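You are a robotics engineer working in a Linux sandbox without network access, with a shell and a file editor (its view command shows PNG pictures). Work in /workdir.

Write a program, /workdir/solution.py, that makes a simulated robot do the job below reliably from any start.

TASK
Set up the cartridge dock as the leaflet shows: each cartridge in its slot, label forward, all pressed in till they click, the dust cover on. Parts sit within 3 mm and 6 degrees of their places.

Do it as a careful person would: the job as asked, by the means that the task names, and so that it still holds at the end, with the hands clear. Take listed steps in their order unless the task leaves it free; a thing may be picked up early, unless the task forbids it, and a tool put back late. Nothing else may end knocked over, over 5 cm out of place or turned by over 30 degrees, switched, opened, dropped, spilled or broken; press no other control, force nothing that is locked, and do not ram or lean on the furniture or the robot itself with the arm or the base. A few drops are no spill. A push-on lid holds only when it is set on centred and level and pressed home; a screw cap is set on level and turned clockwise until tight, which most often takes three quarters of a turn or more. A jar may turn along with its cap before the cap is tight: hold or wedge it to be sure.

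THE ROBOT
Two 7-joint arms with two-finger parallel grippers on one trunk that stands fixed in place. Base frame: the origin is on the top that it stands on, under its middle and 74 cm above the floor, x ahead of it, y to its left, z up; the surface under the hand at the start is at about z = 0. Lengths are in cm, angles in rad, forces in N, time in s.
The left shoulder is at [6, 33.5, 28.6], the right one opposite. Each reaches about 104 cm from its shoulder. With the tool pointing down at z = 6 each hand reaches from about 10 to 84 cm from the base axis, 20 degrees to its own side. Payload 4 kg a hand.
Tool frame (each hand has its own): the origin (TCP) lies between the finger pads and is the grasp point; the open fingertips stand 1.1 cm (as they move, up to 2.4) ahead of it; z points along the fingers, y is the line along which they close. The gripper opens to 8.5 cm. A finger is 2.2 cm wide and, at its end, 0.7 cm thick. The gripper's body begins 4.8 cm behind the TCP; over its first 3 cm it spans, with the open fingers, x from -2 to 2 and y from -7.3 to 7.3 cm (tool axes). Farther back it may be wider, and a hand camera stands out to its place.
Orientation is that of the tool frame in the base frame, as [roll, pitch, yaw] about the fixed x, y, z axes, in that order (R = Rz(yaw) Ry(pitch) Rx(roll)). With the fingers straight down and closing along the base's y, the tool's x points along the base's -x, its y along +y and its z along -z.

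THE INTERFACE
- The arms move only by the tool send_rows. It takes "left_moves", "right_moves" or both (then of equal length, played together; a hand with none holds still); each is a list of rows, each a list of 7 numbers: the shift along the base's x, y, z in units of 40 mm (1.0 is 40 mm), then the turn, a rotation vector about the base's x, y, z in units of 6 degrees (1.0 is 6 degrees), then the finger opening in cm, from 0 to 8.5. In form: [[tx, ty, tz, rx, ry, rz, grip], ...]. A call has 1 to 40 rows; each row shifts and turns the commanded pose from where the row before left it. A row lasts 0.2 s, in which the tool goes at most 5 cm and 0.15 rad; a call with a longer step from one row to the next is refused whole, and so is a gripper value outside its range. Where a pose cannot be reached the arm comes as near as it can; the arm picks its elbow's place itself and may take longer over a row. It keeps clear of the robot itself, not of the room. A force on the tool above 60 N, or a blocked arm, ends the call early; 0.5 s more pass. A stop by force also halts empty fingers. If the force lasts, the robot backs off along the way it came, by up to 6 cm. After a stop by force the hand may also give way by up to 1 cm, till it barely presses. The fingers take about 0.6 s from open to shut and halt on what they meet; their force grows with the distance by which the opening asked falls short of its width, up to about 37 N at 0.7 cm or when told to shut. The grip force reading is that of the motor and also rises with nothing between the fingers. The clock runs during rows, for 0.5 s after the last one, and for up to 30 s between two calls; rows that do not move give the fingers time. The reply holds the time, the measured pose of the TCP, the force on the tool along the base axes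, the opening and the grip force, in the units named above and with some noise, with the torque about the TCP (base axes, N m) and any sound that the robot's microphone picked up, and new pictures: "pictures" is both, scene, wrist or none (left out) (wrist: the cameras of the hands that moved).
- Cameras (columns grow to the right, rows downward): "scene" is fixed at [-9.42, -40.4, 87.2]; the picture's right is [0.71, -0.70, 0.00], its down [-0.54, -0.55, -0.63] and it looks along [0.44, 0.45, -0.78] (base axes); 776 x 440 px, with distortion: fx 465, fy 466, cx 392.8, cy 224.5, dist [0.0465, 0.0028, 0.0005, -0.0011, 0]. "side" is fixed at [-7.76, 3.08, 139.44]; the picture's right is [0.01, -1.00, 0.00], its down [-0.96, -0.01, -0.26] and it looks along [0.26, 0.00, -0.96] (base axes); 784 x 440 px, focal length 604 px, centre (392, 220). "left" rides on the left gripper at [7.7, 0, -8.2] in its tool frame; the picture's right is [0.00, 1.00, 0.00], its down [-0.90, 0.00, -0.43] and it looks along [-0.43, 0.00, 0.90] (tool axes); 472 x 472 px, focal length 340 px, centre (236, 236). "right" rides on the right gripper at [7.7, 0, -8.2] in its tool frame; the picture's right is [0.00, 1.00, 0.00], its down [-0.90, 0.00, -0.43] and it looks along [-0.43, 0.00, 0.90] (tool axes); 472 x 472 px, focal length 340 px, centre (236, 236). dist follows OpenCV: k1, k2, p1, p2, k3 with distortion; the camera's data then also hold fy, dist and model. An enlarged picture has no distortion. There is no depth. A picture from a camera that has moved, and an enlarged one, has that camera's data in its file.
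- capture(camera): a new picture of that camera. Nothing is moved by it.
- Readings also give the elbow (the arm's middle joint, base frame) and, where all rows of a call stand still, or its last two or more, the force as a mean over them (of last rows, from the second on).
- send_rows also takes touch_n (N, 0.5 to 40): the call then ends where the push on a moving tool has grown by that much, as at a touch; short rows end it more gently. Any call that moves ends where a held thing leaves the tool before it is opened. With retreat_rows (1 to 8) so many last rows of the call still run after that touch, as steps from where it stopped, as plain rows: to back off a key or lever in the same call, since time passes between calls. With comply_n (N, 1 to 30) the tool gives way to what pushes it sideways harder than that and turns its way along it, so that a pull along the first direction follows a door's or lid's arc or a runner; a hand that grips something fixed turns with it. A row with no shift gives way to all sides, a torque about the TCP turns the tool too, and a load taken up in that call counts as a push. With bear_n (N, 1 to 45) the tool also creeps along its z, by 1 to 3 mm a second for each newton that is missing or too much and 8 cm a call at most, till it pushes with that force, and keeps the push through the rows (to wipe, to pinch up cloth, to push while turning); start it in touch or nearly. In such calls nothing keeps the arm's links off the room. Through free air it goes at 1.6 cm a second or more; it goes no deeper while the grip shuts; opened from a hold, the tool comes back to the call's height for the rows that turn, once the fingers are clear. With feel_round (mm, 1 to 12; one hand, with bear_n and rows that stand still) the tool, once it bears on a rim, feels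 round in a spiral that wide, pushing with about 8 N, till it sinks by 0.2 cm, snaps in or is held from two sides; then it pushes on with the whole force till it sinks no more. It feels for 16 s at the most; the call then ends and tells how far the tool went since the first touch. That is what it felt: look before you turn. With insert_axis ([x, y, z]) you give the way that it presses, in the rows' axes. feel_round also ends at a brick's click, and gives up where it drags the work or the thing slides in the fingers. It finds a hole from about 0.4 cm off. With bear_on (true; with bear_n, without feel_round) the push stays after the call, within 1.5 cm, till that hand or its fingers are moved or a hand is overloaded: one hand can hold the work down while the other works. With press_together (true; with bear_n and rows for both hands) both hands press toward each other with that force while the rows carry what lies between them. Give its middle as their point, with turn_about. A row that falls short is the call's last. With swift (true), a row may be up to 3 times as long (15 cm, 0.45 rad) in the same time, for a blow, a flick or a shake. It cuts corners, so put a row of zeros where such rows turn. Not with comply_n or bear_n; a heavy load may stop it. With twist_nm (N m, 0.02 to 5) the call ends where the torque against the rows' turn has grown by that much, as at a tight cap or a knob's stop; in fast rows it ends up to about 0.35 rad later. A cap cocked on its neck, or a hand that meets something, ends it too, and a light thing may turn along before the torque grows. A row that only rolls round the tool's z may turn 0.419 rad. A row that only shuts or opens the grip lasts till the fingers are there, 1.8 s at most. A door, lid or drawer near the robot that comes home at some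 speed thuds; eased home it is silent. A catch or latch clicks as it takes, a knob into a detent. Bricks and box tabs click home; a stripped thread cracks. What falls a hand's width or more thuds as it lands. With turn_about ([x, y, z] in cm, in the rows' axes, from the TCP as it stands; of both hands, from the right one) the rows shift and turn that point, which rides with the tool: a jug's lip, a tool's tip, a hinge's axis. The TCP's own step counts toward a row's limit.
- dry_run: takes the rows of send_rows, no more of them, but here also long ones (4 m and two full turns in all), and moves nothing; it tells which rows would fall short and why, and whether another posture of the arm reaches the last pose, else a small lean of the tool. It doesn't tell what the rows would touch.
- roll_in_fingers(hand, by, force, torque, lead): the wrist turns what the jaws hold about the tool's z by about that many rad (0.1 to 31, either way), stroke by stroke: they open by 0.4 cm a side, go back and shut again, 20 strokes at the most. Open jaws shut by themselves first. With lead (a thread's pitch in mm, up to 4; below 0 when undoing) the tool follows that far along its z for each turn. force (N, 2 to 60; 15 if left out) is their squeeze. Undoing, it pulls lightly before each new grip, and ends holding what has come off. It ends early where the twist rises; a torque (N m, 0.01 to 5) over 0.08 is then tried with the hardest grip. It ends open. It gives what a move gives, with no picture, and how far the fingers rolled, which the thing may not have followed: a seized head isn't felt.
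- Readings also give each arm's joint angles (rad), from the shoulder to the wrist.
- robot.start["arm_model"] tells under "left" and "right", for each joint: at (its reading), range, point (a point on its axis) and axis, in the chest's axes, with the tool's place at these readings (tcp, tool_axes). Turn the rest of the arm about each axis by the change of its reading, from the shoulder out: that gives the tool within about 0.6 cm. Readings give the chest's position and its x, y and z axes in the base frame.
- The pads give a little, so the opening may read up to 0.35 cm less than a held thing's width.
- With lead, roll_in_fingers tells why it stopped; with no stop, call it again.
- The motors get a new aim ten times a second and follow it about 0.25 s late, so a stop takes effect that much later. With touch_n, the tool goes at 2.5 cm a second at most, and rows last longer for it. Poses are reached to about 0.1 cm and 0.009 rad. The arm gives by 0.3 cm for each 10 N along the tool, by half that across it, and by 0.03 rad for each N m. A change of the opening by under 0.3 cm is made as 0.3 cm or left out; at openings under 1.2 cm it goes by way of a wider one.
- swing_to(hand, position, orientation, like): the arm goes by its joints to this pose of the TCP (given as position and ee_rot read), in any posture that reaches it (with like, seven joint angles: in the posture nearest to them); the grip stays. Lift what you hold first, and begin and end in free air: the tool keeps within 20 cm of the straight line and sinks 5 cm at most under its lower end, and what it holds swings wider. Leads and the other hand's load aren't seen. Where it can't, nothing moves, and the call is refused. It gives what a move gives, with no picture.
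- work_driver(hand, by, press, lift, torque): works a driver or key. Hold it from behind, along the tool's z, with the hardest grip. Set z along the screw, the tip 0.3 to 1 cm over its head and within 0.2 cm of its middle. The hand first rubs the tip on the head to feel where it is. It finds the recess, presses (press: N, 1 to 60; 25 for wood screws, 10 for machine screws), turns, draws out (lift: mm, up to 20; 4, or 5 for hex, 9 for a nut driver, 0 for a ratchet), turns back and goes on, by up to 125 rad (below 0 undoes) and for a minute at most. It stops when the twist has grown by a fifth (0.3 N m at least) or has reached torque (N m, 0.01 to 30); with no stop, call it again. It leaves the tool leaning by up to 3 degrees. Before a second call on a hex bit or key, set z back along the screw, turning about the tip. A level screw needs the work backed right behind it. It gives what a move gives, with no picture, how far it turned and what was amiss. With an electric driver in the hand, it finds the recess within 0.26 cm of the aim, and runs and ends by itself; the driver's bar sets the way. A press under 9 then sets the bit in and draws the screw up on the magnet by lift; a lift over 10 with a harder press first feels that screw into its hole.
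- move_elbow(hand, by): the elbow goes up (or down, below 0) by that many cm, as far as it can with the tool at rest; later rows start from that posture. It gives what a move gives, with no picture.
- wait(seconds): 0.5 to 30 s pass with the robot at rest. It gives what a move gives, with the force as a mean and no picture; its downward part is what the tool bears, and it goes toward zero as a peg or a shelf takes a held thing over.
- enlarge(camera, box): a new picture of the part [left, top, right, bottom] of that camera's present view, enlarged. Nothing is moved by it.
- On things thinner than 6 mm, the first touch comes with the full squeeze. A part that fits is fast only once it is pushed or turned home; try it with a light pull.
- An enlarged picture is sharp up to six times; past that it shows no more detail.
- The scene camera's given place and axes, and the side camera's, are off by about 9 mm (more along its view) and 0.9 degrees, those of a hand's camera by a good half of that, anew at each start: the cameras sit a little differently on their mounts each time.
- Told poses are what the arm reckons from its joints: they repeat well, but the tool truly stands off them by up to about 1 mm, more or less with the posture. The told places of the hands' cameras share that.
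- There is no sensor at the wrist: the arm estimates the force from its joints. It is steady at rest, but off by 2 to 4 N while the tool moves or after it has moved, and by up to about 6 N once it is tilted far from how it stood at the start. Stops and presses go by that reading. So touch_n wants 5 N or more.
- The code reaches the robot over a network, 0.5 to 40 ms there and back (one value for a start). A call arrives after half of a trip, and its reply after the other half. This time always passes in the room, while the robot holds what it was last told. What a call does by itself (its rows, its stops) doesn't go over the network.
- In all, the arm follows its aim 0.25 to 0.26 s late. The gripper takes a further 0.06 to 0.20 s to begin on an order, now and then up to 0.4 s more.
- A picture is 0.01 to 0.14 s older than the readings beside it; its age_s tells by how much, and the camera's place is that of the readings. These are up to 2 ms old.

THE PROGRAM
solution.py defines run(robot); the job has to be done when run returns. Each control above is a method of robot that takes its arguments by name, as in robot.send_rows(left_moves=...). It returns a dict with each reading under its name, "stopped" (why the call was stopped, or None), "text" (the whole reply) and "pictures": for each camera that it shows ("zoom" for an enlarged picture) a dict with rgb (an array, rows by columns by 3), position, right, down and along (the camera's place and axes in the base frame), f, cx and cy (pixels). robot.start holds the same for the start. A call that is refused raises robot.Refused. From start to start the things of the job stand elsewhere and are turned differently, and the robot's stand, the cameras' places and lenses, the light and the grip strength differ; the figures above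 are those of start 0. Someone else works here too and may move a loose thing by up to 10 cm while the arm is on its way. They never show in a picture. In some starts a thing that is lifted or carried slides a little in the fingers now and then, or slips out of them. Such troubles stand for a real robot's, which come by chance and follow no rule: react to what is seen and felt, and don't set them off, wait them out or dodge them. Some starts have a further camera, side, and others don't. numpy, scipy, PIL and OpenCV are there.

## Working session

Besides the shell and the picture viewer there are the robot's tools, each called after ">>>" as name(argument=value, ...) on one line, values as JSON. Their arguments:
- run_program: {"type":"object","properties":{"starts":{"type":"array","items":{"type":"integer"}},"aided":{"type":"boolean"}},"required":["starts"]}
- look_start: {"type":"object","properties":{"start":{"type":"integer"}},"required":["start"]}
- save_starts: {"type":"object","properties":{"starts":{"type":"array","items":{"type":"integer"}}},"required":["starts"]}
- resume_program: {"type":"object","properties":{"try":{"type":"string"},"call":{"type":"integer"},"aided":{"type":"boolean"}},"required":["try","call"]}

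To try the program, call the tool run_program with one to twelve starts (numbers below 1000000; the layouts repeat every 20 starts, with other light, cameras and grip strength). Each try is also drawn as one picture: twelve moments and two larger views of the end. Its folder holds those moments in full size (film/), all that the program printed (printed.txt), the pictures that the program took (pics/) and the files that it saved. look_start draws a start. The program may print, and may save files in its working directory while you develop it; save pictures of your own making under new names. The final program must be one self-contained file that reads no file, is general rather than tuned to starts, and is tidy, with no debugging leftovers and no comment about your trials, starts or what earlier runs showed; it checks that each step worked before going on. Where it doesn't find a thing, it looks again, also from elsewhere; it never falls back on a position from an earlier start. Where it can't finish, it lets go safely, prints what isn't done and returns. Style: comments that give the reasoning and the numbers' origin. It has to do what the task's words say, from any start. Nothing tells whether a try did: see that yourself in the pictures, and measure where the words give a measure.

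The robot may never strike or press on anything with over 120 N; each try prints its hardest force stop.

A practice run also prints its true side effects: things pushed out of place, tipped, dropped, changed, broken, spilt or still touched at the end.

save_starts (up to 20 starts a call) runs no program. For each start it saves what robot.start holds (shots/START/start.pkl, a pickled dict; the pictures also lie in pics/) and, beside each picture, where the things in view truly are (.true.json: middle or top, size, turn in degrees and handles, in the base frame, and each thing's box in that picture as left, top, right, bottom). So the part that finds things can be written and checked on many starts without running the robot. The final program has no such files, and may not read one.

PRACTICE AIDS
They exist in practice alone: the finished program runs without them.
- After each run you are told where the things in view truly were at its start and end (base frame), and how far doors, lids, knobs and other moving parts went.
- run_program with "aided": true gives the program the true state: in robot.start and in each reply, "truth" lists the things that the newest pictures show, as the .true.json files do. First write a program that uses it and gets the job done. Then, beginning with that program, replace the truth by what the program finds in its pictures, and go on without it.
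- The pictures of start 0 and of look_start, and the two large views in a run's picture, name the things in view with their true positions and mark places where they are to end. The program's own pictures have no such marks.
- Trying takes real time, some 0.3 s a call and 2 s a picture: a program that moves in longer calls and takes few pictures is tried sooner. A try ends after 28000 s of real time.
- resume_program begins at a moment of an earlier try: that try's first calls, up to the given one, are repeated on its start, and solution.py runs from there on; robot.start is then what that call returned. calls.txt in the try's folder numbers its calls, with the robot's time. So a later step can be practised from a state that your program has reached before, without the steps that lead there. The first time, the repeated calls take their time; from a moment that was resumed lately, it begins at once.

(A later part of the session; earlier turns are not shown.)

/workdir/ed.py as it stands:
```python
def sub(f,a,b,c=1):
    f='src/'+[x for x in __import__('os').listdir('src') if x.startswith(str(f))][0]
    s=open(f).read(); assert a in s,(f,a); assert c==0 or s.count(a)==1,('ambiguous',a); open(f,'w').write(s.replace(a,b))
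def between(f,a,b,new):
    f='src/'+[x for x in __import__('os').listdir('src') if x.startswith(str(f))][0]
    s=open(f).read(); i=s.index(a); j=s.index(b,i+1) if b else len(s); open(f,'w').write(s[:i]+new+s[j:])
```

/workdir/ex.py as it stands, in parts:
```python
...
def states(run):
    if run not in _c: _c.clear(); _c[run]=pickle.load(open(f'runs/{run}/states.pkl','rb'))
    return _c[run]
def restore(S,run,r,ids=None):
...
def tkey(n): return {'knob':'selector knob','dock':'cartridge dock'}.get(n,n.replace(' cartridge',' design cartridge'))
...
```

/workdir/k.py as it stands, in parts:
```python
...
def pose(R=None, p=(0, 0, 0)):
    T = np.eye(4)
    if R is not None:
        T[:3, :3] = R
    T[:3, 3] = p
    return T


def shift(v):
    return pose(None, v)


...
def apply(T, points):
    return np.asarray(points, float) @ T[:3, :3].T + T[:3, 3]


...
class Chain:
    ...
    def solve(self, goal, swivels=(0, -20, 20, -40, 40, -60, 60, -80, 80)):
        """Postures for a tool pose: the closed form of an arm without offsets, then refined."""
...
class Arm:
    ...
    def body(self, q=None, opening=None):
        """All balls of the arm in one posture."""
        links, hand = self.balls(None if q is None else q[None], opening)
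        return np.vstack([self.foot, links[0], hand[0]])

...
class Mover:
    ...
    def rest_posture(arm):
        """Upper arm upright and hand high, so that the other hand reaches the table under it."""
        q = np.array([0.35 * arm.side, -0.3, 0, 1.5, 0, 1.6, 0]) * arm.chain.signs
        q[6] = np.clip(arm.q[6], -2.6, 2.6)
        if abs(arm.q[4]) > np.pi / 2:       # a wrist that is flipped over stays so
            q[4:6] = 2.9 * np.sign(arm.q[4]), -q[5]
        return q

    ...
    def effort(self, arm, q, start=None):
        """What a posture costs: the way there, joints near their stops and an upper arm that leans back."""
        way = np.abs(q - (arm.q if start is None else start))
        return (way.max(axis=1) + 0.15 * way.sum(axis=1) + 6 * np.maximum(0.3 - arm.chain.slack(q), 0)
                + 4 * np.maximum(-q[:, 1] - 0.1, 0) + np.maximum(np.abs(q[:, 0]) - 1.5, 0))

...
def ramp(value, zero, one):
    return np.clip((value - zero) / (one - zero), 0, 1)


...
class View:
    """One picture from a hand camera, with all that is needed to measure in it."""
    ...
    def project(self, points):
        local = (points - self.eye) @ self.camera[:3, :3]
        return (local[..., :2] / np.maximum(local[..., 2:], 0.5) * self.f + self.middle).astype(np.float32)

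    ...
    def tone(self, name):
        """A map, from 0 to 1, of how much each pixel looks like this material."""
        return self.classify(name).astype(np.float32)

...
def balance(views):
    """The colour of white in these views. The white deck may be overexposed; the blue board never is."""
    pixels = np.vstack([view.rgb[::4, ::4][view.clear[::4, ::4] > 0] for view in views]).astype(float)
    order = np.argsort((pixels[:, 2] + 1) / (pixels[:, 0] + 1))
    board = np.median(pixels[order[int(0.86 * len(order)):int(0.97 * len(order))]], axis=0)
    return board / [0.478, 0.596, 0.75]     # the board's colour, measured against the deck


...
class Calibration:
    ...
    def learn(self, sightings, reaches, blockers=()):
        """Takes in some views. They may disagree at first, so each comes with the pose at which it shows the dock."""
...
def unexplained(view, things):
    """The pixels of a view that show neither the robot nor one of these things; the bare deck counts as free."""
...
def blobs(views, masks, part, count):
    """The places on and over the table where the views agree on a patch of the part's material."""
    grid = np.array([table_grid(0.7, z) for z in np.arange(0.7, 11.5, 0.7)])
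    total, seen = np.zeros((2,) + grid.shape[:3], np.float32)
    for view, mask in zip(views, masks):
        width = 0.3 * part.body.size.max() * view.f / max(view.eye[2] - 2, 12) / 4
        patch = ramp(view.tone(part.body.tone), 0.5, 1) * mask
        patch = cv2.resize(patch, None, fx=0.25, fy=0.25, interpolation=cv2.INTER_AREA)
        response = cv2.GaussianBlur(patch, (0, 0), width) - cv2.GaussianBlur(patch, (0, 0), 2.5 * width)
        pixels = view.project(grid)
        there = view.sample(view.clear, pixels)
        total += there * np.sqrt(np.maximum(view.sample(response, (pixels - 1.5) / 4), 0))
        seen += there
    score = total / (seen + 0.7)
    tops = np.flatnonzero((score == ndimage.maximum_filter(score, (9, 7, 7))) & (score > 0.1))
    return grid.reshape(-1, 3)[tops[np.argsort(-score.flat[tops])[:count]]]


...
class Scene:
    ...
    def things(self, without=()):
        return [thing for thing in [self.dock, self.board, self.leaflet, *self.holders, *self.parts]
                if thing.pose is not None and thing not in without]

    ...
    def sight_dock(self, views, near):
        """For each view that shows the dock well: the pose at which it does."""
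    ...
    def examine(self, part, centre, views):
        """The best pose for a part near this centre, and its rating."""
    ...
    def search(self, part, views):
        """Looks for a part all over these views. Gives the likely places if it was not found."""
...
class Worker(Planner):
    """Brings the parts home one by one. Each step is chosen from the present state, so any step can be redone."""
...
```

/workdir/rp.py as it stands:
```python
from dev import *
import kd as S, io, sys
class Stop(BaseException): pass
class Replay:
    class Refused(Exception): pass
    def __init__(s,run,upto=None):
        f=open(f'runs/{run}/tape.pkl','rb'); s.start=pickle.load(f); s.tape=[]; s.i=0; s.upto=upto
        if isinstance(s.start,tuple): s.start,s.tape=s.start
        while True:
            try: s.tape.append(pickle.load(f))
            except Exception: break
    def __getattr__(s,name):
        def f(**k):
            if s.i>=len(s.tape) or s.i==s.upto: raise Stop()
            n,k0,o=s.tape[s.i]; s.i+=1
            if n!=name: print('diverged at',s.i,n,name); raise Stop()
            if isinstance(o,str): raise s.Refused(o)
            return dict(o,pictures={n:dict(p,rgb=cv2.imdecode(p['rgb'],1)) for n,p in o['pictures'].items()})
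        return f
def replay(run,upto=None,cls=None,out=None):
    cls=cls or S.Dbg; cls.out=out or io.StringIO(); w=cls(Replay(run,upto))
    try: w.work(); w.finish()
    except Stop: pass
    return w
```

```bash
cd /workdir; cat runs/039_start640310/pics/209_right.json; echo; cat src/50_views.py; sed -n '/^def evidence/,/^class /p' src/55_fit.py; cat ex.py
```

```text
{"position": [51.21, -14.96, 21.64], "right": [0.913, -0.0005, -0.408], "down": [0.0976, -0.9706, 0.2198], "along": [-0.3961, -0.2405, -0.8861], "f": 340.2, "cx": 236.0, "cy": 236.0, "age_s": 0.093}

# ----------------------------------------------------------------------------- pictures
# Hue of each plastic once white is balanced, how far it may stray, and the saturations between which it
# begins to count. Blue has to beat the board (up to 0.38) and orange the wooden table (up to 0.48).
COLOURS = {"purple": (267, 22, 0.15, 0.28), "yellow": (49, 14, 0.42, 0.60), "green": (128, 40, 0.10, 0.22),
           "red": (-2, 13, 0.30, 0.48), "blue": (226, 17, 0.37, 0.50), "orange": (17, 16, 0.34, 0.56),
           "pink": (-24, 17, 0.18, 0.32)}


def ramp(value, zero, one):
    return np.clip((value - zero) / (one - zero), 0, 1)


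def hidden(eye, points, boxes):
    """Which points lie behind one of the boxes, seen from the eye."""
    covered = np.zeros((points - eye).shape[:-1], bool)
    for T, size in boxes:
        start, way = (eye - T[:3, 3]) @ T[:3, :3], (points - eye) @ T[:3, :3] + 1e-9
        middle, half = -start / way, np.asarray(size) / 2 / np.abs(way)
        near, far = middle - half, middle + half
        enter = np.maximum(np.maximum(near[..., 0], near[..., 1]), near[..., 2])
        leave = np.minimum(np.minimum(far[..., 0], far[..., 1]), far[..., 2])
        covered |= (enter < leave) & (enter < 0.993) & (leave > 0)
    return covered


class View:
    """One picture from a hand camera, with all that is needed to measure in it."""

    def __init__(self, picture, arm):
        self.arm, self.q, self.rgb = arm, arm.q, picture["rgb"]
        self.shows_dock = False
        axes = np.column_stack([picture["right"], picture["down"], picture["along"]])
        self.told = pose(Rot.from_matrix(axes).as_matrix(), picture["position"])
        self.f, self.middle = picture["f"], np.array([picture["cx"], picture["cy"]]) - 0.5
        links, hand = (balls[0] for balls in arm.balls())
        self.fingers = np.split(hand[:2 * FINGER_BALLS], 2)
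        self.robot = np.vstack([links, arm.foot, arm.other.body(), MAST])
        self.develop()

    def develop(self):
        """Applies the camera's white balance and its place."""
        self.image = cv2.GaussianBlur(self.rgb.astype(np.float32), (0, 0), 0.8) / self.arm.white.astype(np.float32)
        self.place()

    def place(self):
        """Applies the calibration and blanks out the robot."""
        self.camera = self.arm.error(self.q) @ self.told @ self.arm.mount
        self.eye = self.camera[:3, 3]
        self.clear = np.zeros(self.rgb.shape[:2], np.uint8)
        self.clear[2:-20, 2:-2] = 1         # the palm shows in the lowest rows
        for balls in [*self.robot[:, None], *(part for finger in self.fingers for part in np.split(finger, [29]))]:
            balls = balls[self.depth(balls[:, :3]) > balls[:, 3]]
            if len(balls):
                rim = balls[:, None, :3] + (balls[:, None, 3:] + 0.08) * (circle(12) @ self.camera[:3, :2].T)
                self.paint(self.clear, rim.reshape(-1, 3), 0)

    def paint(self, mask, points, value):
        cv2.fillConvexPoly(mask, cv2.convexHull(self.project(points).round().astype(np.int32)), value)

    def depth(self, points):
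        return (points - self.eye) @ self.camera[:3, 2]

    def project(self, points):
        local = (points - self.eye) @ self.camera[:3, :3]
        return (local[..., :2] / np.maximum(local[..., 2:], 0.5) * self.f + self.middle).astype(np.float32)

    def rays(self, pixels):
        return np.concatenate([(pixels - self.middle) / self.f, np.ones(pixels.shape[:-1] + (1,))], axis=-1)

    @staticmethod
    def sample(image, pixels):
        values = cv2.remap(image, pixels.reshape(-1, pixels.shape[-2], 2), None, cv2.INTER_LINEAR)
        return values.reshape(pixels.shape[:-1] + image.shape[2:])

    def sees(self, points):
        return self.sample(self.clear, self.project(points)) > 0

    @functools.lru_cache(maxsize=80)        # a map takes up nearly a megabyte
    def tone(self, name):
        """A map, from 0 to 1, of how much each pixel looks like this material."""
        return self.classify(name).astype(np.float32)

    def classify(self, name):
        if name in ("value", "least", "hue"):
            r, g, b = cv2.split(self.image)
            # The warm light overexposes red first. In orange, pink and wood, red stands about 2.4 times as far
            # over the least channel as the third one does; where that would outshine white, it is yellow.
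            least, step = np.minimum(g, b), np.abs(g - b)
            restored = least + step * np.where(least + 2.4 * step < 1.18, 2.4, 1.25)
            r = np.where(r * self.arm.white[0] > 248, np.maximum(r, restored), r)
            if name == "hue":
                return np.degrees(np.arctan2(0.866 * (g - b), r - (g + b) / 2))
            return np.maximum(r, np.maximum(g, b)) if name == "value" else np.minimum(r, least)
        if name == "saturation":    # the 0.03 keeps the grain of black things from passing for colour
            return (self.tone("value") - self.tone("least")) / (self.tone("value") + 0.03)
        if name == "shade":         # brightness against the surroundings, over 5 cm at the table's distance
            size, value = int(5 * self.f / max(self.eye[2] - 2, 12)) | 1, self.tone("value")
            around = cv2.morphologyEx(value, cv2.MORPH_CLOSE, np.ones((size, size)))
            return value / np.maximum(around, 0.7 * np.percentile(value[::8, ::8], 65))
        saturation = self.tone("saturation")
        if name in COLOURS or name == "board":
            hue, spread, low, high = COLOURS.get(name, (216, 25, 0.08, 0.22))
            off = (self.tone("hue") - hue + 180) % 360 - 180
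            if name == "blue":      # gloss pales it to the board's saturation, but the board's hue ends at 222
                saturation = saturation + 0.15 * ramp(off, -5, -1)
            match = ramp(np.abs(off), spread, spread * 0.6) * ramp(saturation, low, high)
            return match if name == "board" else np.maximum(match, self.tone("dim"))
        if name == "dim":           # a side face takes on the colour of what is near it, so it counts neither way
            return 0.5 * ramp(self.tone("shade"), 0.8, 0.65) * ramp(saturation, 0.15, 0.3)
        grey = ramp(saturation, 0.30, 0.16)
        if name == "black":
            # A shadow is as dark as glossy black plastic, but it keeps its colour. Where two colours meet,
            # they mix to a thin grey line, which the opening removes.
            black = np.maximum(ramp(self.tone("shade"), 0.85, 0.62) * grey,
                               ramp(self.tone("shade"), 0.52, 0.34) * ramp(saturation, 0.55, 0.4))
            return cv2.morphologyEx(black, cv2.MORPH_OPEN, np.ones((3, 3)))
        if name == "glass":         # the cover pulls whatever lies behind it towards a middle grey
            return cv2.GaussianBlur(1.5 - 3.5 * saturation - 3 * np.maximum(self.tone("least") - 0.5, 0), (0, 0), 1.0)
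        if name == "pit":           # a small hole that is darker still than the black plastic round it
            value = cv2.GaussianBlur(self.tone("value"), (0, 0), 1.0)
            size = int(1.1 * self.f / max(self.eye[2] - 2, 12)) | 1
            return ramp(value / (cv2.morphologyEx(value, cv2.MORPH_CLOSE, np.ones((size, size))) + 1e-3), 0.9, 0.65)
        if name == "hole":
            return ramp(self.tone("shade"), 0.9, 0.6)
        if name == "metal":         # the stick's plug; what is black may be a socket that hides it
            return np.maximum(self.tone("pale"), 0.5 * self.tone("black"))
        if name == "pale":
            return np.maximum(grey * ramp(self.tone("value"), 0.25, 0.42), self.tone("dim"))
        return grey * ramp(self.tone("least"), 0.40, 0.62)      # white


def balance(views):
    """The colour of white in these views. The white deck may be overexposed; the blue board never is."""
    pixels = np.vstack([view.rgb[::4, ::4][view.clear[::4, ::4] > 0] for view in views]).astype(float)
    order = np.argsort((pixels[:, 2] + 1) / (pixels[:, 0] + 1))
    board = np.median(pixels[order[int(0.86 * len(order)):int(0.97 * len(order))]], axis=0)
    return board / [0.478, 0.596, 0.75]     # the board's colour, measured against the deck
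def evidence(thing, poses, views, blockers=()):
    """For each pose: the area in cm² that shows the right material less twice the area that doesn't, and all area."""
    gain, seen = np.zeros(len(poses)), np.zeros(len(poses))
    R, origins = poses[:, :3, :3], poses[:, None, :3, 3]
    for solid in [*thing.solids, *thing.marks]:
        if solid.tone in ("glass", None):
            continue
        points = solid.spots @ R.transpose(0, 2, 1) + origins
        others = [other.box for other in thing.solids if other is not solid and other.tone not in ("hole", "glass")]
        for view in views:
            eye = (view.eye - origins) @ R
            area = np.maximum((solid.normals * unit(eye - solid.spots)).sum(axis=-1), 0) * view.sees(points)
            if area.any():
                area *= ~hidden(eye, solid.spots, others) & ~hidden(view.eye, points, blockers)
                area *= view.f / 10 / np.maximum(view.depth(origins), 20)       # near views count for more
                gain += (area * (3 * view.sample(view.tone(solid.tone), view.project(points)) - 2)).sum(axis=1)
                seen += area.sum(axis=1)
    return gain, seen


class Calibration:
# replays a run with its own program and stores the state at chosen steps
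import sys,importlib.util,io,pickle,copy,resource
from dev import *
import rp
def module(run):
    sp=importlib.util.spec_from_file_location('old',f'runs/{run}/solution.py'); m=importlib.util.module_from_spec(sp); sp.loader.exec_module(m); return m
def rawview(v): return v.raw
def extract(run,LIM=int(__import__("os").environ.get("LIM",9999))):
    O=module(run); recs=[]; views=[]
    def state(s,kind,vs,**k):
        sc=s.scene
        recs.append(dict(kind=kind,n=s.n,views=[v.id for v in vs],poses={t.name:t.pose for t in sc.things() if t.name!='holder'},holders=[(h.body.size[:2],h.pose) for h in sc.holders],
            seats={p.name:p.seat for p in sc.parts},truth=copy.deepcopy(s.truth),arms={a.name:dict(offset=getattr(a,'offset',np.zeros(3)),zeros=getattr(a,'zeros',np.zeros(7)),mount=a.mount,white=a.white,q=a.q,tool=a.tool,gap=a.gap,grip=a.grip,held=a.held and a.held.name,pinch=a.held and a.held.pinches.index(a.pinch)) for a in s.arms},**k))
    class D(O.Dbg):
        def snap(s,arm):
            v=super().snap(arm); v.id=len(views); p=s.robot.tape[s.robot.i-1][2]['pictures'][arm.name]
            views.append(dict(p,hand=arm.name,n=s.n,q={a.name:a.q for a in s.arms},T={a.name:a.tool for a in s.arms},gap={a.name:a.gap for a in s.arms})); return v
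        def measure_grip(s,arm,view,**k):
            state(s,'grip',[view],part=arm.held.name,hand=arm.name,at_dock=sys._getframe(1).f_code.co_name!='take'); return super().measure_grip(arm,view,**k)
        def call(s,c,**k):
            if s.n>LIM: raise rp.Stop()
            return super().call(c,**k)
        def confirm(s,part,view):
            state(s,'confirm',[view]+list(part.views),part=part.name); return super().confirm(part,view)
        def check_dock(s):
            ins=s.inspect
            def inspect(*a):
                vs=ins(*a); state(s,'dock',vs); return vs
            s.inspect=inspect
            try: return super().check_dock()
            finally: del s.inspect
    D.out=io.StringIO(); w=D(rp.Replay(run)); rv=O.Scene.review
    def review(sc,vs,target=None): state(w,'review',vs,target=target); return rv(sc,vs,target)
    O.Scene.review=review
    import contextlib
    try:
        with contextlib.redirect_stdout(D.out): O.staged(w) if getattr(O,'SCEN',0) else w.work(); w.finish()
    except rp.Stop: pass
    pickle.dump(dict(start=w.robot.start,recs=recs,views=views),open(f'runs/{run}/states.pkl','wb'))
    print(run,len(recs),w.robot.i,len(w.robot.tape),'MB',resource.getrusage(0).ru_maxrss//1024)
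class Bot:
    class Refused(Exception): pass
    def __init__(s,st): s.start=st
_c={}
def states(run):
    if run not in _c: _c.clear(); _c[run]=pickle.load(open(f'runs/{run}/states.pkl','rb'))
    return _c[run]
def restore(S,run,r,ids=None):
    d=states(run); w=S.Worker(Bot(d['start'])); sc=w.scene; P={p.name:p for p in sc.parts}
    for t in [sc.dock,sc.board,sc.leaflet,*sc.parts]: t.pose=r['poses'].get(t.name)
    for p in sc.parts: p.seat=r['seats'][p.name]
    for size,T in r['holders']: h=S.make_holder(size); h.pose=T; sc.holders.append(h)
    for a in w.arms:
        x=r['arms'][a.name]; a.mount,a.white,a.zeros=x['mount'],x['white'],x.get('zeros',np.zeros(7)); a.off_=x['offset']
    V=[]
    for i in r['views'] if ids is None else ids:
        v=d['views'][i]
        for a in w.arms: a.q,a.tool,a.gap=v['q'][a.name],v['T'][a.name],v['gap'][a.name]
        a=w.left if v['hand']=='left' else w.right; V.append(S.View(dict(v,position=v['position']+a.off_,rgb=cv2.imdecode(v['rgb'],1)),a))
    for a in w.arms:
        x=r['arms'][a.name]; a.q,a.tool,a.gap,a.grip=x['q'],x['tool'],x['gap'],x['grip']; a.told=np.linalg.inv(a.error(a.q))@a.tool
        if x['held']: a.held=P[x['held']]; a.held.arm=a; a.pinch=a.held.pinches[x['pinch']]
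    return w,V,P
def tkey(n): return {'knob':'selector knob','dock':'cartridge dock'}.get(n,n.replace(' cartridge',' design cartridge'))
if __name__=='__main__':
    for run in sys.argv[1:]: extract(run)
```

```bash
cd /workdir; export OMP_NUM_THREADS=1 OPENBLAS_NUM_THREADS=1; cat > y1.py <<'E'
import sys,json,pickle,glob,cv2,numpy as np
import k as S
class Bot:
    class Refused(Exception): pass
    start=pickle.load(open(sorted(glob.glob('shots/*/start.pkl'))[0],'rb'))
def load(run,names,w=None):
    w=w or S.Worker(Bot); V=[]
    for n in names:
        p=json.load(open(f'runs/{run}/pics/{n}.json')); p['rgb']=cv2.imread(f'runs/{run}/pics/{n}.png')[...,::-1].copy()
        a=w.left if 'left' in n else w.right
        R=S.Rot.from_matrix(np.column_stack([p['right'],p['down'],p['along']])).as_matrix()
        mount=S.pose(S.Rot.from_matrix(np.array([[0,1,0],[-.9,0,-.43],[-.43,0,.9]]).T).as_matrix(),(7.7,0,-8.2))
        T=S.pose(R,p['position'])@np.linalg.inv(mount); q=a.chain.solve(T)
        a.other.q=w.rest_posture(a.other); a.q=q[w.effort(a,q).argmin()]; a.gap=8.5
        V.append(S.View(p,a))
    return w,V
if __name__=='__main__':
    run='039_start640310'
    w,V=load(run,['022_right','026_right','029_right','033_right']); w.right.white=S.balance(V); print(w.right.white)
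    w,V=load(run,['200_right','203_right','206_right','209_right','213_right','216_right','252_right'],w)
    rows=[]
    for v in V:
        c=v.project(np.array([[41.5,-15,2.5]]))[0].astype(int); sl=np.s_[max(c[1]-70,0):max(c[1]-70,0)+140,c[0]-70:c[0]+70]
        g=lambda m:np.dstack([np.clip(m[sl]*255,0,255).astype(np.uint8)]*3)
        rows.append(np.vstack([v.rgb[sl][...,::-1],g(v.tone('yellow')),g(v.tone('pale')),g(v.tone('black')),g(v.tone('saturation'))]))
        c=(c[1],c[0]); print(v.rgb[c],v.tone('saturation')[c],v.tone('value')[c])
    cv2.imwrite('tmp/m.png',cv2.resize(np.hstack(rows),None,fx=1.4,fy=1.4))
E
python y1.py
```

```text
[244.76987448 214.76510067 196.        ]
[217 166  57] 0.65310293 0.83082104
[230 173  38] 0.7537887 0.9434601
[255 210  91] 0.57204545 0.98201907
[223 173  70] 0.5831019 0.88159955
[189 139  32] 0.76610255 0.76961267
[228 171  44] 0.7313037 0.93161356
[251 195  66] 0.6282879 1.0562679
```

View /workdir/tmp/m.png

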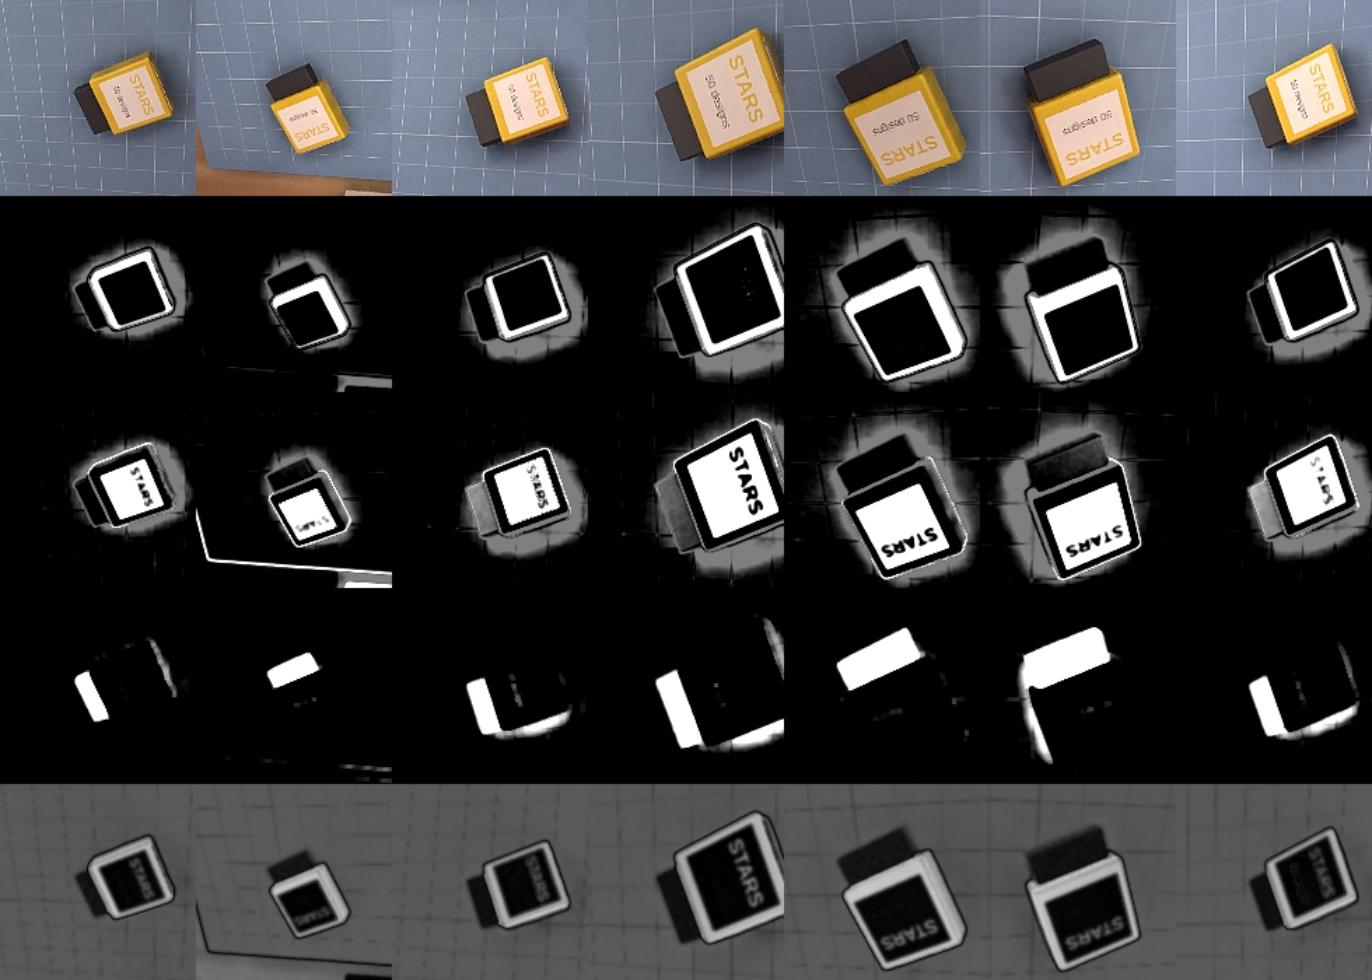

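```bash
cd /workdir; export OMP_NUM_THREADS=1 OPENBLAS_NUM_THREADS=1; cat > y2.py <<'E'
from y1 import *
run='039_start640310'
w,V=load(run,['022_right','026_right','029_right','033_right']); w.right.white=S.balance(V)
sc=w.scene; sc.dock.pose=S.shift((36,8,4.3)); sc.board.pose=S.shift((32.5,8,0.9))
# calibrate the right camera on the dock
w,C=load(run,['033_right','036_right','040_right','046_right'],w)
sg=sc.sight_dock(C,sc.dock.pose); sc.calibration.learn(sg,(0.7,0.5,0.3,0.2,0.15)); print(len(sg),sc.dock.pose[:3,3])
p=sc.parts[1]
for names in (['200_right','203_right','206_right'],['209_right','213_right','216_right'],['249_right','252_right','255_right']):
    w,V=load(run,names,w); p.pose=None
    cs=S.blobs(V,[S.unexplained(v,[]) for v in V],p,2); print(names,cs)
    for c in list(cs)+[np.array([42.3,-15,1.7])]:
        T,r=sc.examine(p,c,V); print('   ',c.round(1),'->',None if T is None else (T[:3,3].round(2),T[2,:3].round(2)),round(r,1))
E
python y2.py
```

```text
4 [36.00835665  7.94964399  4.3       ]
['200_right', '203_right', '206_right'] [[ 41.8 -14.9   0.7]]
    [ 41.8 -14.9   0.7] -> None 0
    [ 42.3 -15.    1.7] -> (array([ 43.06, -14.83,   1.76]), array([-1.  , -0.05,  0.03])) 77.5
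['209_right', '213_right', '216_right'] [[ 41.8 -15.6   1.4]]
    [ 41.8 -15.6   1.4] -> None 0
    [ 42.3 -15.    1.7] -> (array([ 43.03, -14.81,   1.73]), array([-1.  , -0.02,  0.02])) 116.4
['249_right', '252_right', '255_right'] [[ 41.8 -16.3   2.1]]
    [ 41.8 -16.3   2.1] -> None 0
    [ 42.3 -15.    1.7] -> (array([ 43.04, -14.84,   1.77]), array([-1.  , -0.03,  0.02])) 86.5
```

```bash
cd /workdir; export OMP_NUM_THREADS=1 OPENBLAS_NUM_THREADS=1; cp k.py kold.py; PYTHONPATH=. python - <<'E'
from ed import *
sub(60,"""        width = 0.3 * part.body.size.max() * view.f / max(view.eye[2] - 2, 12) / 4
        patch = ramp(view.tone(part.body.tone), 0.5, 1) * mask
""","""        span = part.body.size.max() * view.f / max(view.eye[2] - 2, 12)
        width, patch = 0.3 * span / 4, ramp(view.tone(part.body.tone), 0.5, 1) * mask
        # A label leaves only a ring of the colour, and a ring's strongest place is on its edge; so it is filled.
        if any(mark.tone == "pale" for mark in part.marks):
            filled = cv2.morphologyEx(patch, cv2.MORPH_CLOSE, np.ones((int(span) | 1,) * 2))
            patch = np.maximum(patch, filled * ramp(view.tone("pale"), 0.5, 1) * mask)
""")
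E
cat src/*.py > k.py; python y2.py; ls runs/*/states.pkl | cut -d/ -f2 | tr '\n' ' '; ls runs/*/tape.pkl | cut -d/ -f2 | cut -d_ -f1 | uniq -c | tr '\n' ' '
```

```text
4 [36.00835665  7.94964399  4.3       ]
['200_right', '203_right', '206_right'] [[ 42.5 -14.9   1.4]
 [ 38.3 -10.7  11.2]]
    [ 42.5 -14.9   1.4] -> (array([ 43.06, -14.83,   1.76]), array([-1.  , -0.05,  0.03])) 77.5
    [ 38.3 -10.7  11.2] -> None 0
    [ 42.3 -15.    1.7] -> (array([ 43.06, -14.83,   1.76]), array([-1.  , -0.05,  0.03])) 77.5
['209_right', '213_right', '216_right'] [[ 42.5 -14.9   2.1]
 [ 46.  -14.9   9.8]]
    [ 42.5 -14.9   2.1] -> (array([ 43.03, -14.81,   1.73]), array([-1.  , -0.02,  0.02])) 116.4
    [ 46.  -14.9   9.8] -> None 0
    [ 42.3 -15.    1.7] -> (array([ 43.03, -14.81,   1.73]), array([-1.  , -0.02,  0.02])) 116.4
['249_right', '252_right', '255_right'] [[ 42.5 -14.9   1.4]]
    [ 42.5 -14.9   1.4] -> (array([ 43.04, -14.84,   1.77]), array([-1.  , -0.03,  0.02])) 87.0
    [ 42.3 -15.    1.7] -> (array([ 43.04, -14.84,   1.77]), array([-1.  , -0.03,  0.02])) 86.5
014_start20 014_start22 014_start24 015_start21 015_start23 015_start25 015_start26 015_start29 015_start30 016_start28 016_start31 016_start32 016_start33 016_start34 016_start35 016_start36 016_start37 016_start38 016_start39 017_start22 017_start40 017_start41 017_start43 017_start44 017_start45 017_start46 017_start47 017_start50 017_start52 019_start61 019_start65 019_start66 019_start67 019_start68 019_start69 024_start101 024_start102 024_start104 024_start105 024_start107 024_start109 027_start119 027_start133 027_start147 027_start150 027_start176 027_start2419       2 012       2 013       3 014       8 015      10 016      10 017      10 019      10 020       4 021       6 022      10 023       6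 024       6 027       8 028 
```

```bash
cd /workdir; export OMP_NUM_THREADS=1 OPENBLAS_NUM_THREADS=1; cat > y3.py <<'E'
import sys,glob,numpy as np
import ex,k,kold
for run in sys.argv[1:]:
    try: d=ex.states(run)
    except Exception as e: print('skip',run,e); continue
    for r in d['recs']:
        if r['kind']!='review': continue
        todo=[]
        for n,seat in r['seats'].items():
            t=r['truth'].get(ex.tkey(n))
            if 'cartridge' in n and seat is None and t and t['n']>=r['n']-8 and n not in [a['held'] for a in r['arms'].values()] and (r['target'] is None or np.linalg.norm(np.array(t['centre'])-r['target'])<7): todo.append((n,np.array(t['centre'])))
        if not todo: continue
        out={}
        for S in (kold,k):
            w,V,P=ex.restore(S,run,r)
            for n,c in todo:
                p=P[n]; old=p.pose; p.pose=None
                cs=S.blobs(V,[S.unexplained(v,[x for x in w.scene.things((p,w.scene.board)) if x in w.scene.parts]) for v in V],p,2)
                out.setdefault(n,[]).append(cs); p.pose=old
            out[S]=(w,V,P)
        for n,c in todo:
            a,b=out[n]; same=len(a) and len(b) and np.allclose(a[0],b[0])
            res=[]
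            if not same:
                for S in (kold,k):
                    w,V,P=out[S]; p=P[n]; old=p.pose; p.pose=None; w.scene.search(p,V)
                    res.append('miss' if p.pose is None else f'{np.linalg.norm(S.apply(p.pose,p.middle)-c):.1f}/{-p.pose[2,0]:+.0f}'); p.pose=old
            print(run,r['n'],n.split()[0],'survey' if r['target'] is None else 'close','same' if same else 'diff',*res,flush=True)
E
R=($(ls runs/*/states.pkl | cut -d/ -f2 | grep -v '^024\|^027\|^014')); n=${#R[@]}; (timeout 540 python y3.py ${R[@]:0:$((n/2))} > tmp/y3a.txt 2>&1 &  timeout 540 python y3.py ${R[@]:$((n/2))} > tmp/y3b.txt 2>&1; wait); cat tmp/y3?.txt | awk '{print $4,$5}' | sort | uniq -c; cat tmp/y3?.txt | grep diff | grep -v ' 0\.[0-4]/... *0\.[0-4]/' | head -50; cat tmp/y3?.txt | grep -c '/+1'; tail -n2 tmp/y3?.txt
```

```text
     46 close diff
    268 close same
     22 survey diff
    178 survey same
019_start61 136 purple close diff miss 0.0/+1
019_start65 108 purple close diff miss 0.0/+1
019_start65 117 purple close diff miss 0.1/+1
019_start66 377 yellow close diff miss 0.2/+1
019_start66 412 yellow close diff miss 0.1/+1
019_start66 421 yellow close diff miss 0.1/+1
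019_start66 431 yellow close diff miss 0.1/+1
019_start66 652 blue close diff miss 0.2/+1
019_start66 925 orange close diff 0.5/-0 0.1/-0
019_start66 1270 yellow close diff miss miss
019_start66 1308 yellow survey diff miss miss
019_start66 1352 yellow survey diff miss miss
019_start66 1379 yellow survey diff miss miss
019_start68 49 green survey diff 0.3/+0 0.6/+0
019_start68 356 red close diff miss 0.1/+1
20
==> tmp/y3a.txt <==
016_start39 325 blue close same
016_start39 394 orange close same

==> tmp/y3b.txt <==
019_start69 49 orange survey same
019_start69 58 purple close same
```

```bash
cd /workdir; export OMP_NUM_THREADS=1 OPENBLAS_NUM_THREADS=1; cat > y4.py <<'E'
import sys,glob,numpy as np
import ex,k
for run in sys.argv[1:]:
    try: d=ex.states(run)
    except Exception as e: print('skip',run,e); continue
    for i,r in enumerate(d['recs']):
        if r['kind']!='review' or r['target'] is None or len(r['views'])<2: continue
        for n,seat in r['seats'].items():
            t=r['truth'].get(ex.tkey(n))
            if seat is None and t and t['n']>=r['n']-8 and n not in [a['held'] for a in r['arms'].values()] and np.linalg.norm((np.array(t['centre'])-r['target'])[:2])<4.5:
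                w,V,P=ex.restore(k,run,r); p=P[n]; p.pose=None; w.scene.search(p,V)
                e=99 if p.pose is None else np.linalg.norm(k.apply(p.pose,p.middle)-t['centre'])
                print(run,i,r['n'],n.replace(' ','_'),'ok' if e<0.45 else 'BAD',f'{e:.1f}',t['centre'],t.get('tilt',0),flush=True)
E
R=($(ls runs/*/states.pkl | cut -d/ -f2 | grep -v '^014')); A=(); B=(); for i in ${!R[@]}; do if ((i%2)); then A+=(${R[$i]}); else B+=(${R[$i]}); fi; done; (timeout 1500 python y4.py ${A[@]} > tmp/y4a.txt 2>&1 &  timeout 1500 python y4.py ${B[@]} > tmp/y4b.txt 2>&1; wait); cat tmp/y4?.txt | awk '{print $4,$5}' | sort | uniq -c | tr '\n' ';' | tr -s ' '; echo; grep -h BAD tmp/y4?.txt | sort | head -50
```

```text
 53 blue_cartridge ok; 3 dust_cover BAD; 48 dust_cover ok; 50 green_cartridge ok; 54 knob ok; 8 link_stick BAD; 212 link_stick ok; 53 orange_cartridge ok; 61 purple_cartridge ok; 45 red_cartridge ok; 1 yellow_cartridge BAD; 56 yellow_cartridge ok;
017_start41 29 324 link_stick BAD 99.0 [22.0, 3.0, 3.2] 0
019_start65 89 865 dust_cover BAD 99.0 [47.9, 18.0, 4.1] 157
019_start66 133 1270 dust_cover BAD 99.0 [35.8, 10.0, 8.0] 2
019_start66 133 1270 yellow_cartridge BAD 99.0 [38.2, 10.3, 5.7] 0
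024_start109 16 201 dust_cover BAD 99.0 [36.4, 9.8, 8.3] 0
027_start119 16 214 link_stick BAD 1.3 [23.1, -4.5, 1.8] 90
027_start133 72 762 link_stick BAD 99.0 [36.0, 3.1, 4.8] 90
027_start147 30 351 link_stick BAD 99.0 [34.8, 9.1, 4.8] 90
027_start147 31 361 link_stick BAD 99.0 [34.8, 9.1, 4.8] 90
027_start147 32 371 link_stick BAD 0.6 [34.8, 9.1, 4.8] 90
027_start147 33 381 link_stick BAD 99.0 [34.8, 9.1, 4.8] 90
027_start147 34 391 link_stick BAD 99.0 [34.8, 9.1, 4.8] 90
```

```bash
cd /workdir; export OMP_NUM_THREADS=1 OPENBLAS_NUM_THREADS=1; cat src/*.py > solution.py; cp solution.py final_040.py; python -c "import solution"; diff solution.py final_039.py; awk 'length>120' solution.py | wc -l; grep -n -i -E "open\(|pickle|truth|start [0-9]|debug|TODO" solution.py
```

```text
1136,1141c1136,1137
<         span = part.body.size.max() * view.f / max(view.eye[2] - 2, 12)
<         width, patch = 0.3 * span / 4, ramp(view.tone(part.body.tone), 0.5, 1) * mask
<         # A label leaves only a ring of the colour, and a ring's strongest place is on its edge; so it is filled.
<         if any(mark.tone == "pale" for mark in part.marks):
<             filled = cv2.morphologyEx(patch, cv2.MORPH_CLOSE, np.ones((int(span) | 1,) * 2))
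<             patch = np.maximum(patch, filled * ramp(view.tone("pale"), 0.5, 1) * mask)
---
>         width = 0.3 * part.body.size.max() * view.f / max(view.eye[2] - 2, 12) / 4
>         patch = ramp(view.tone(part.body.tone), 0.5, 1) * mask
0
```

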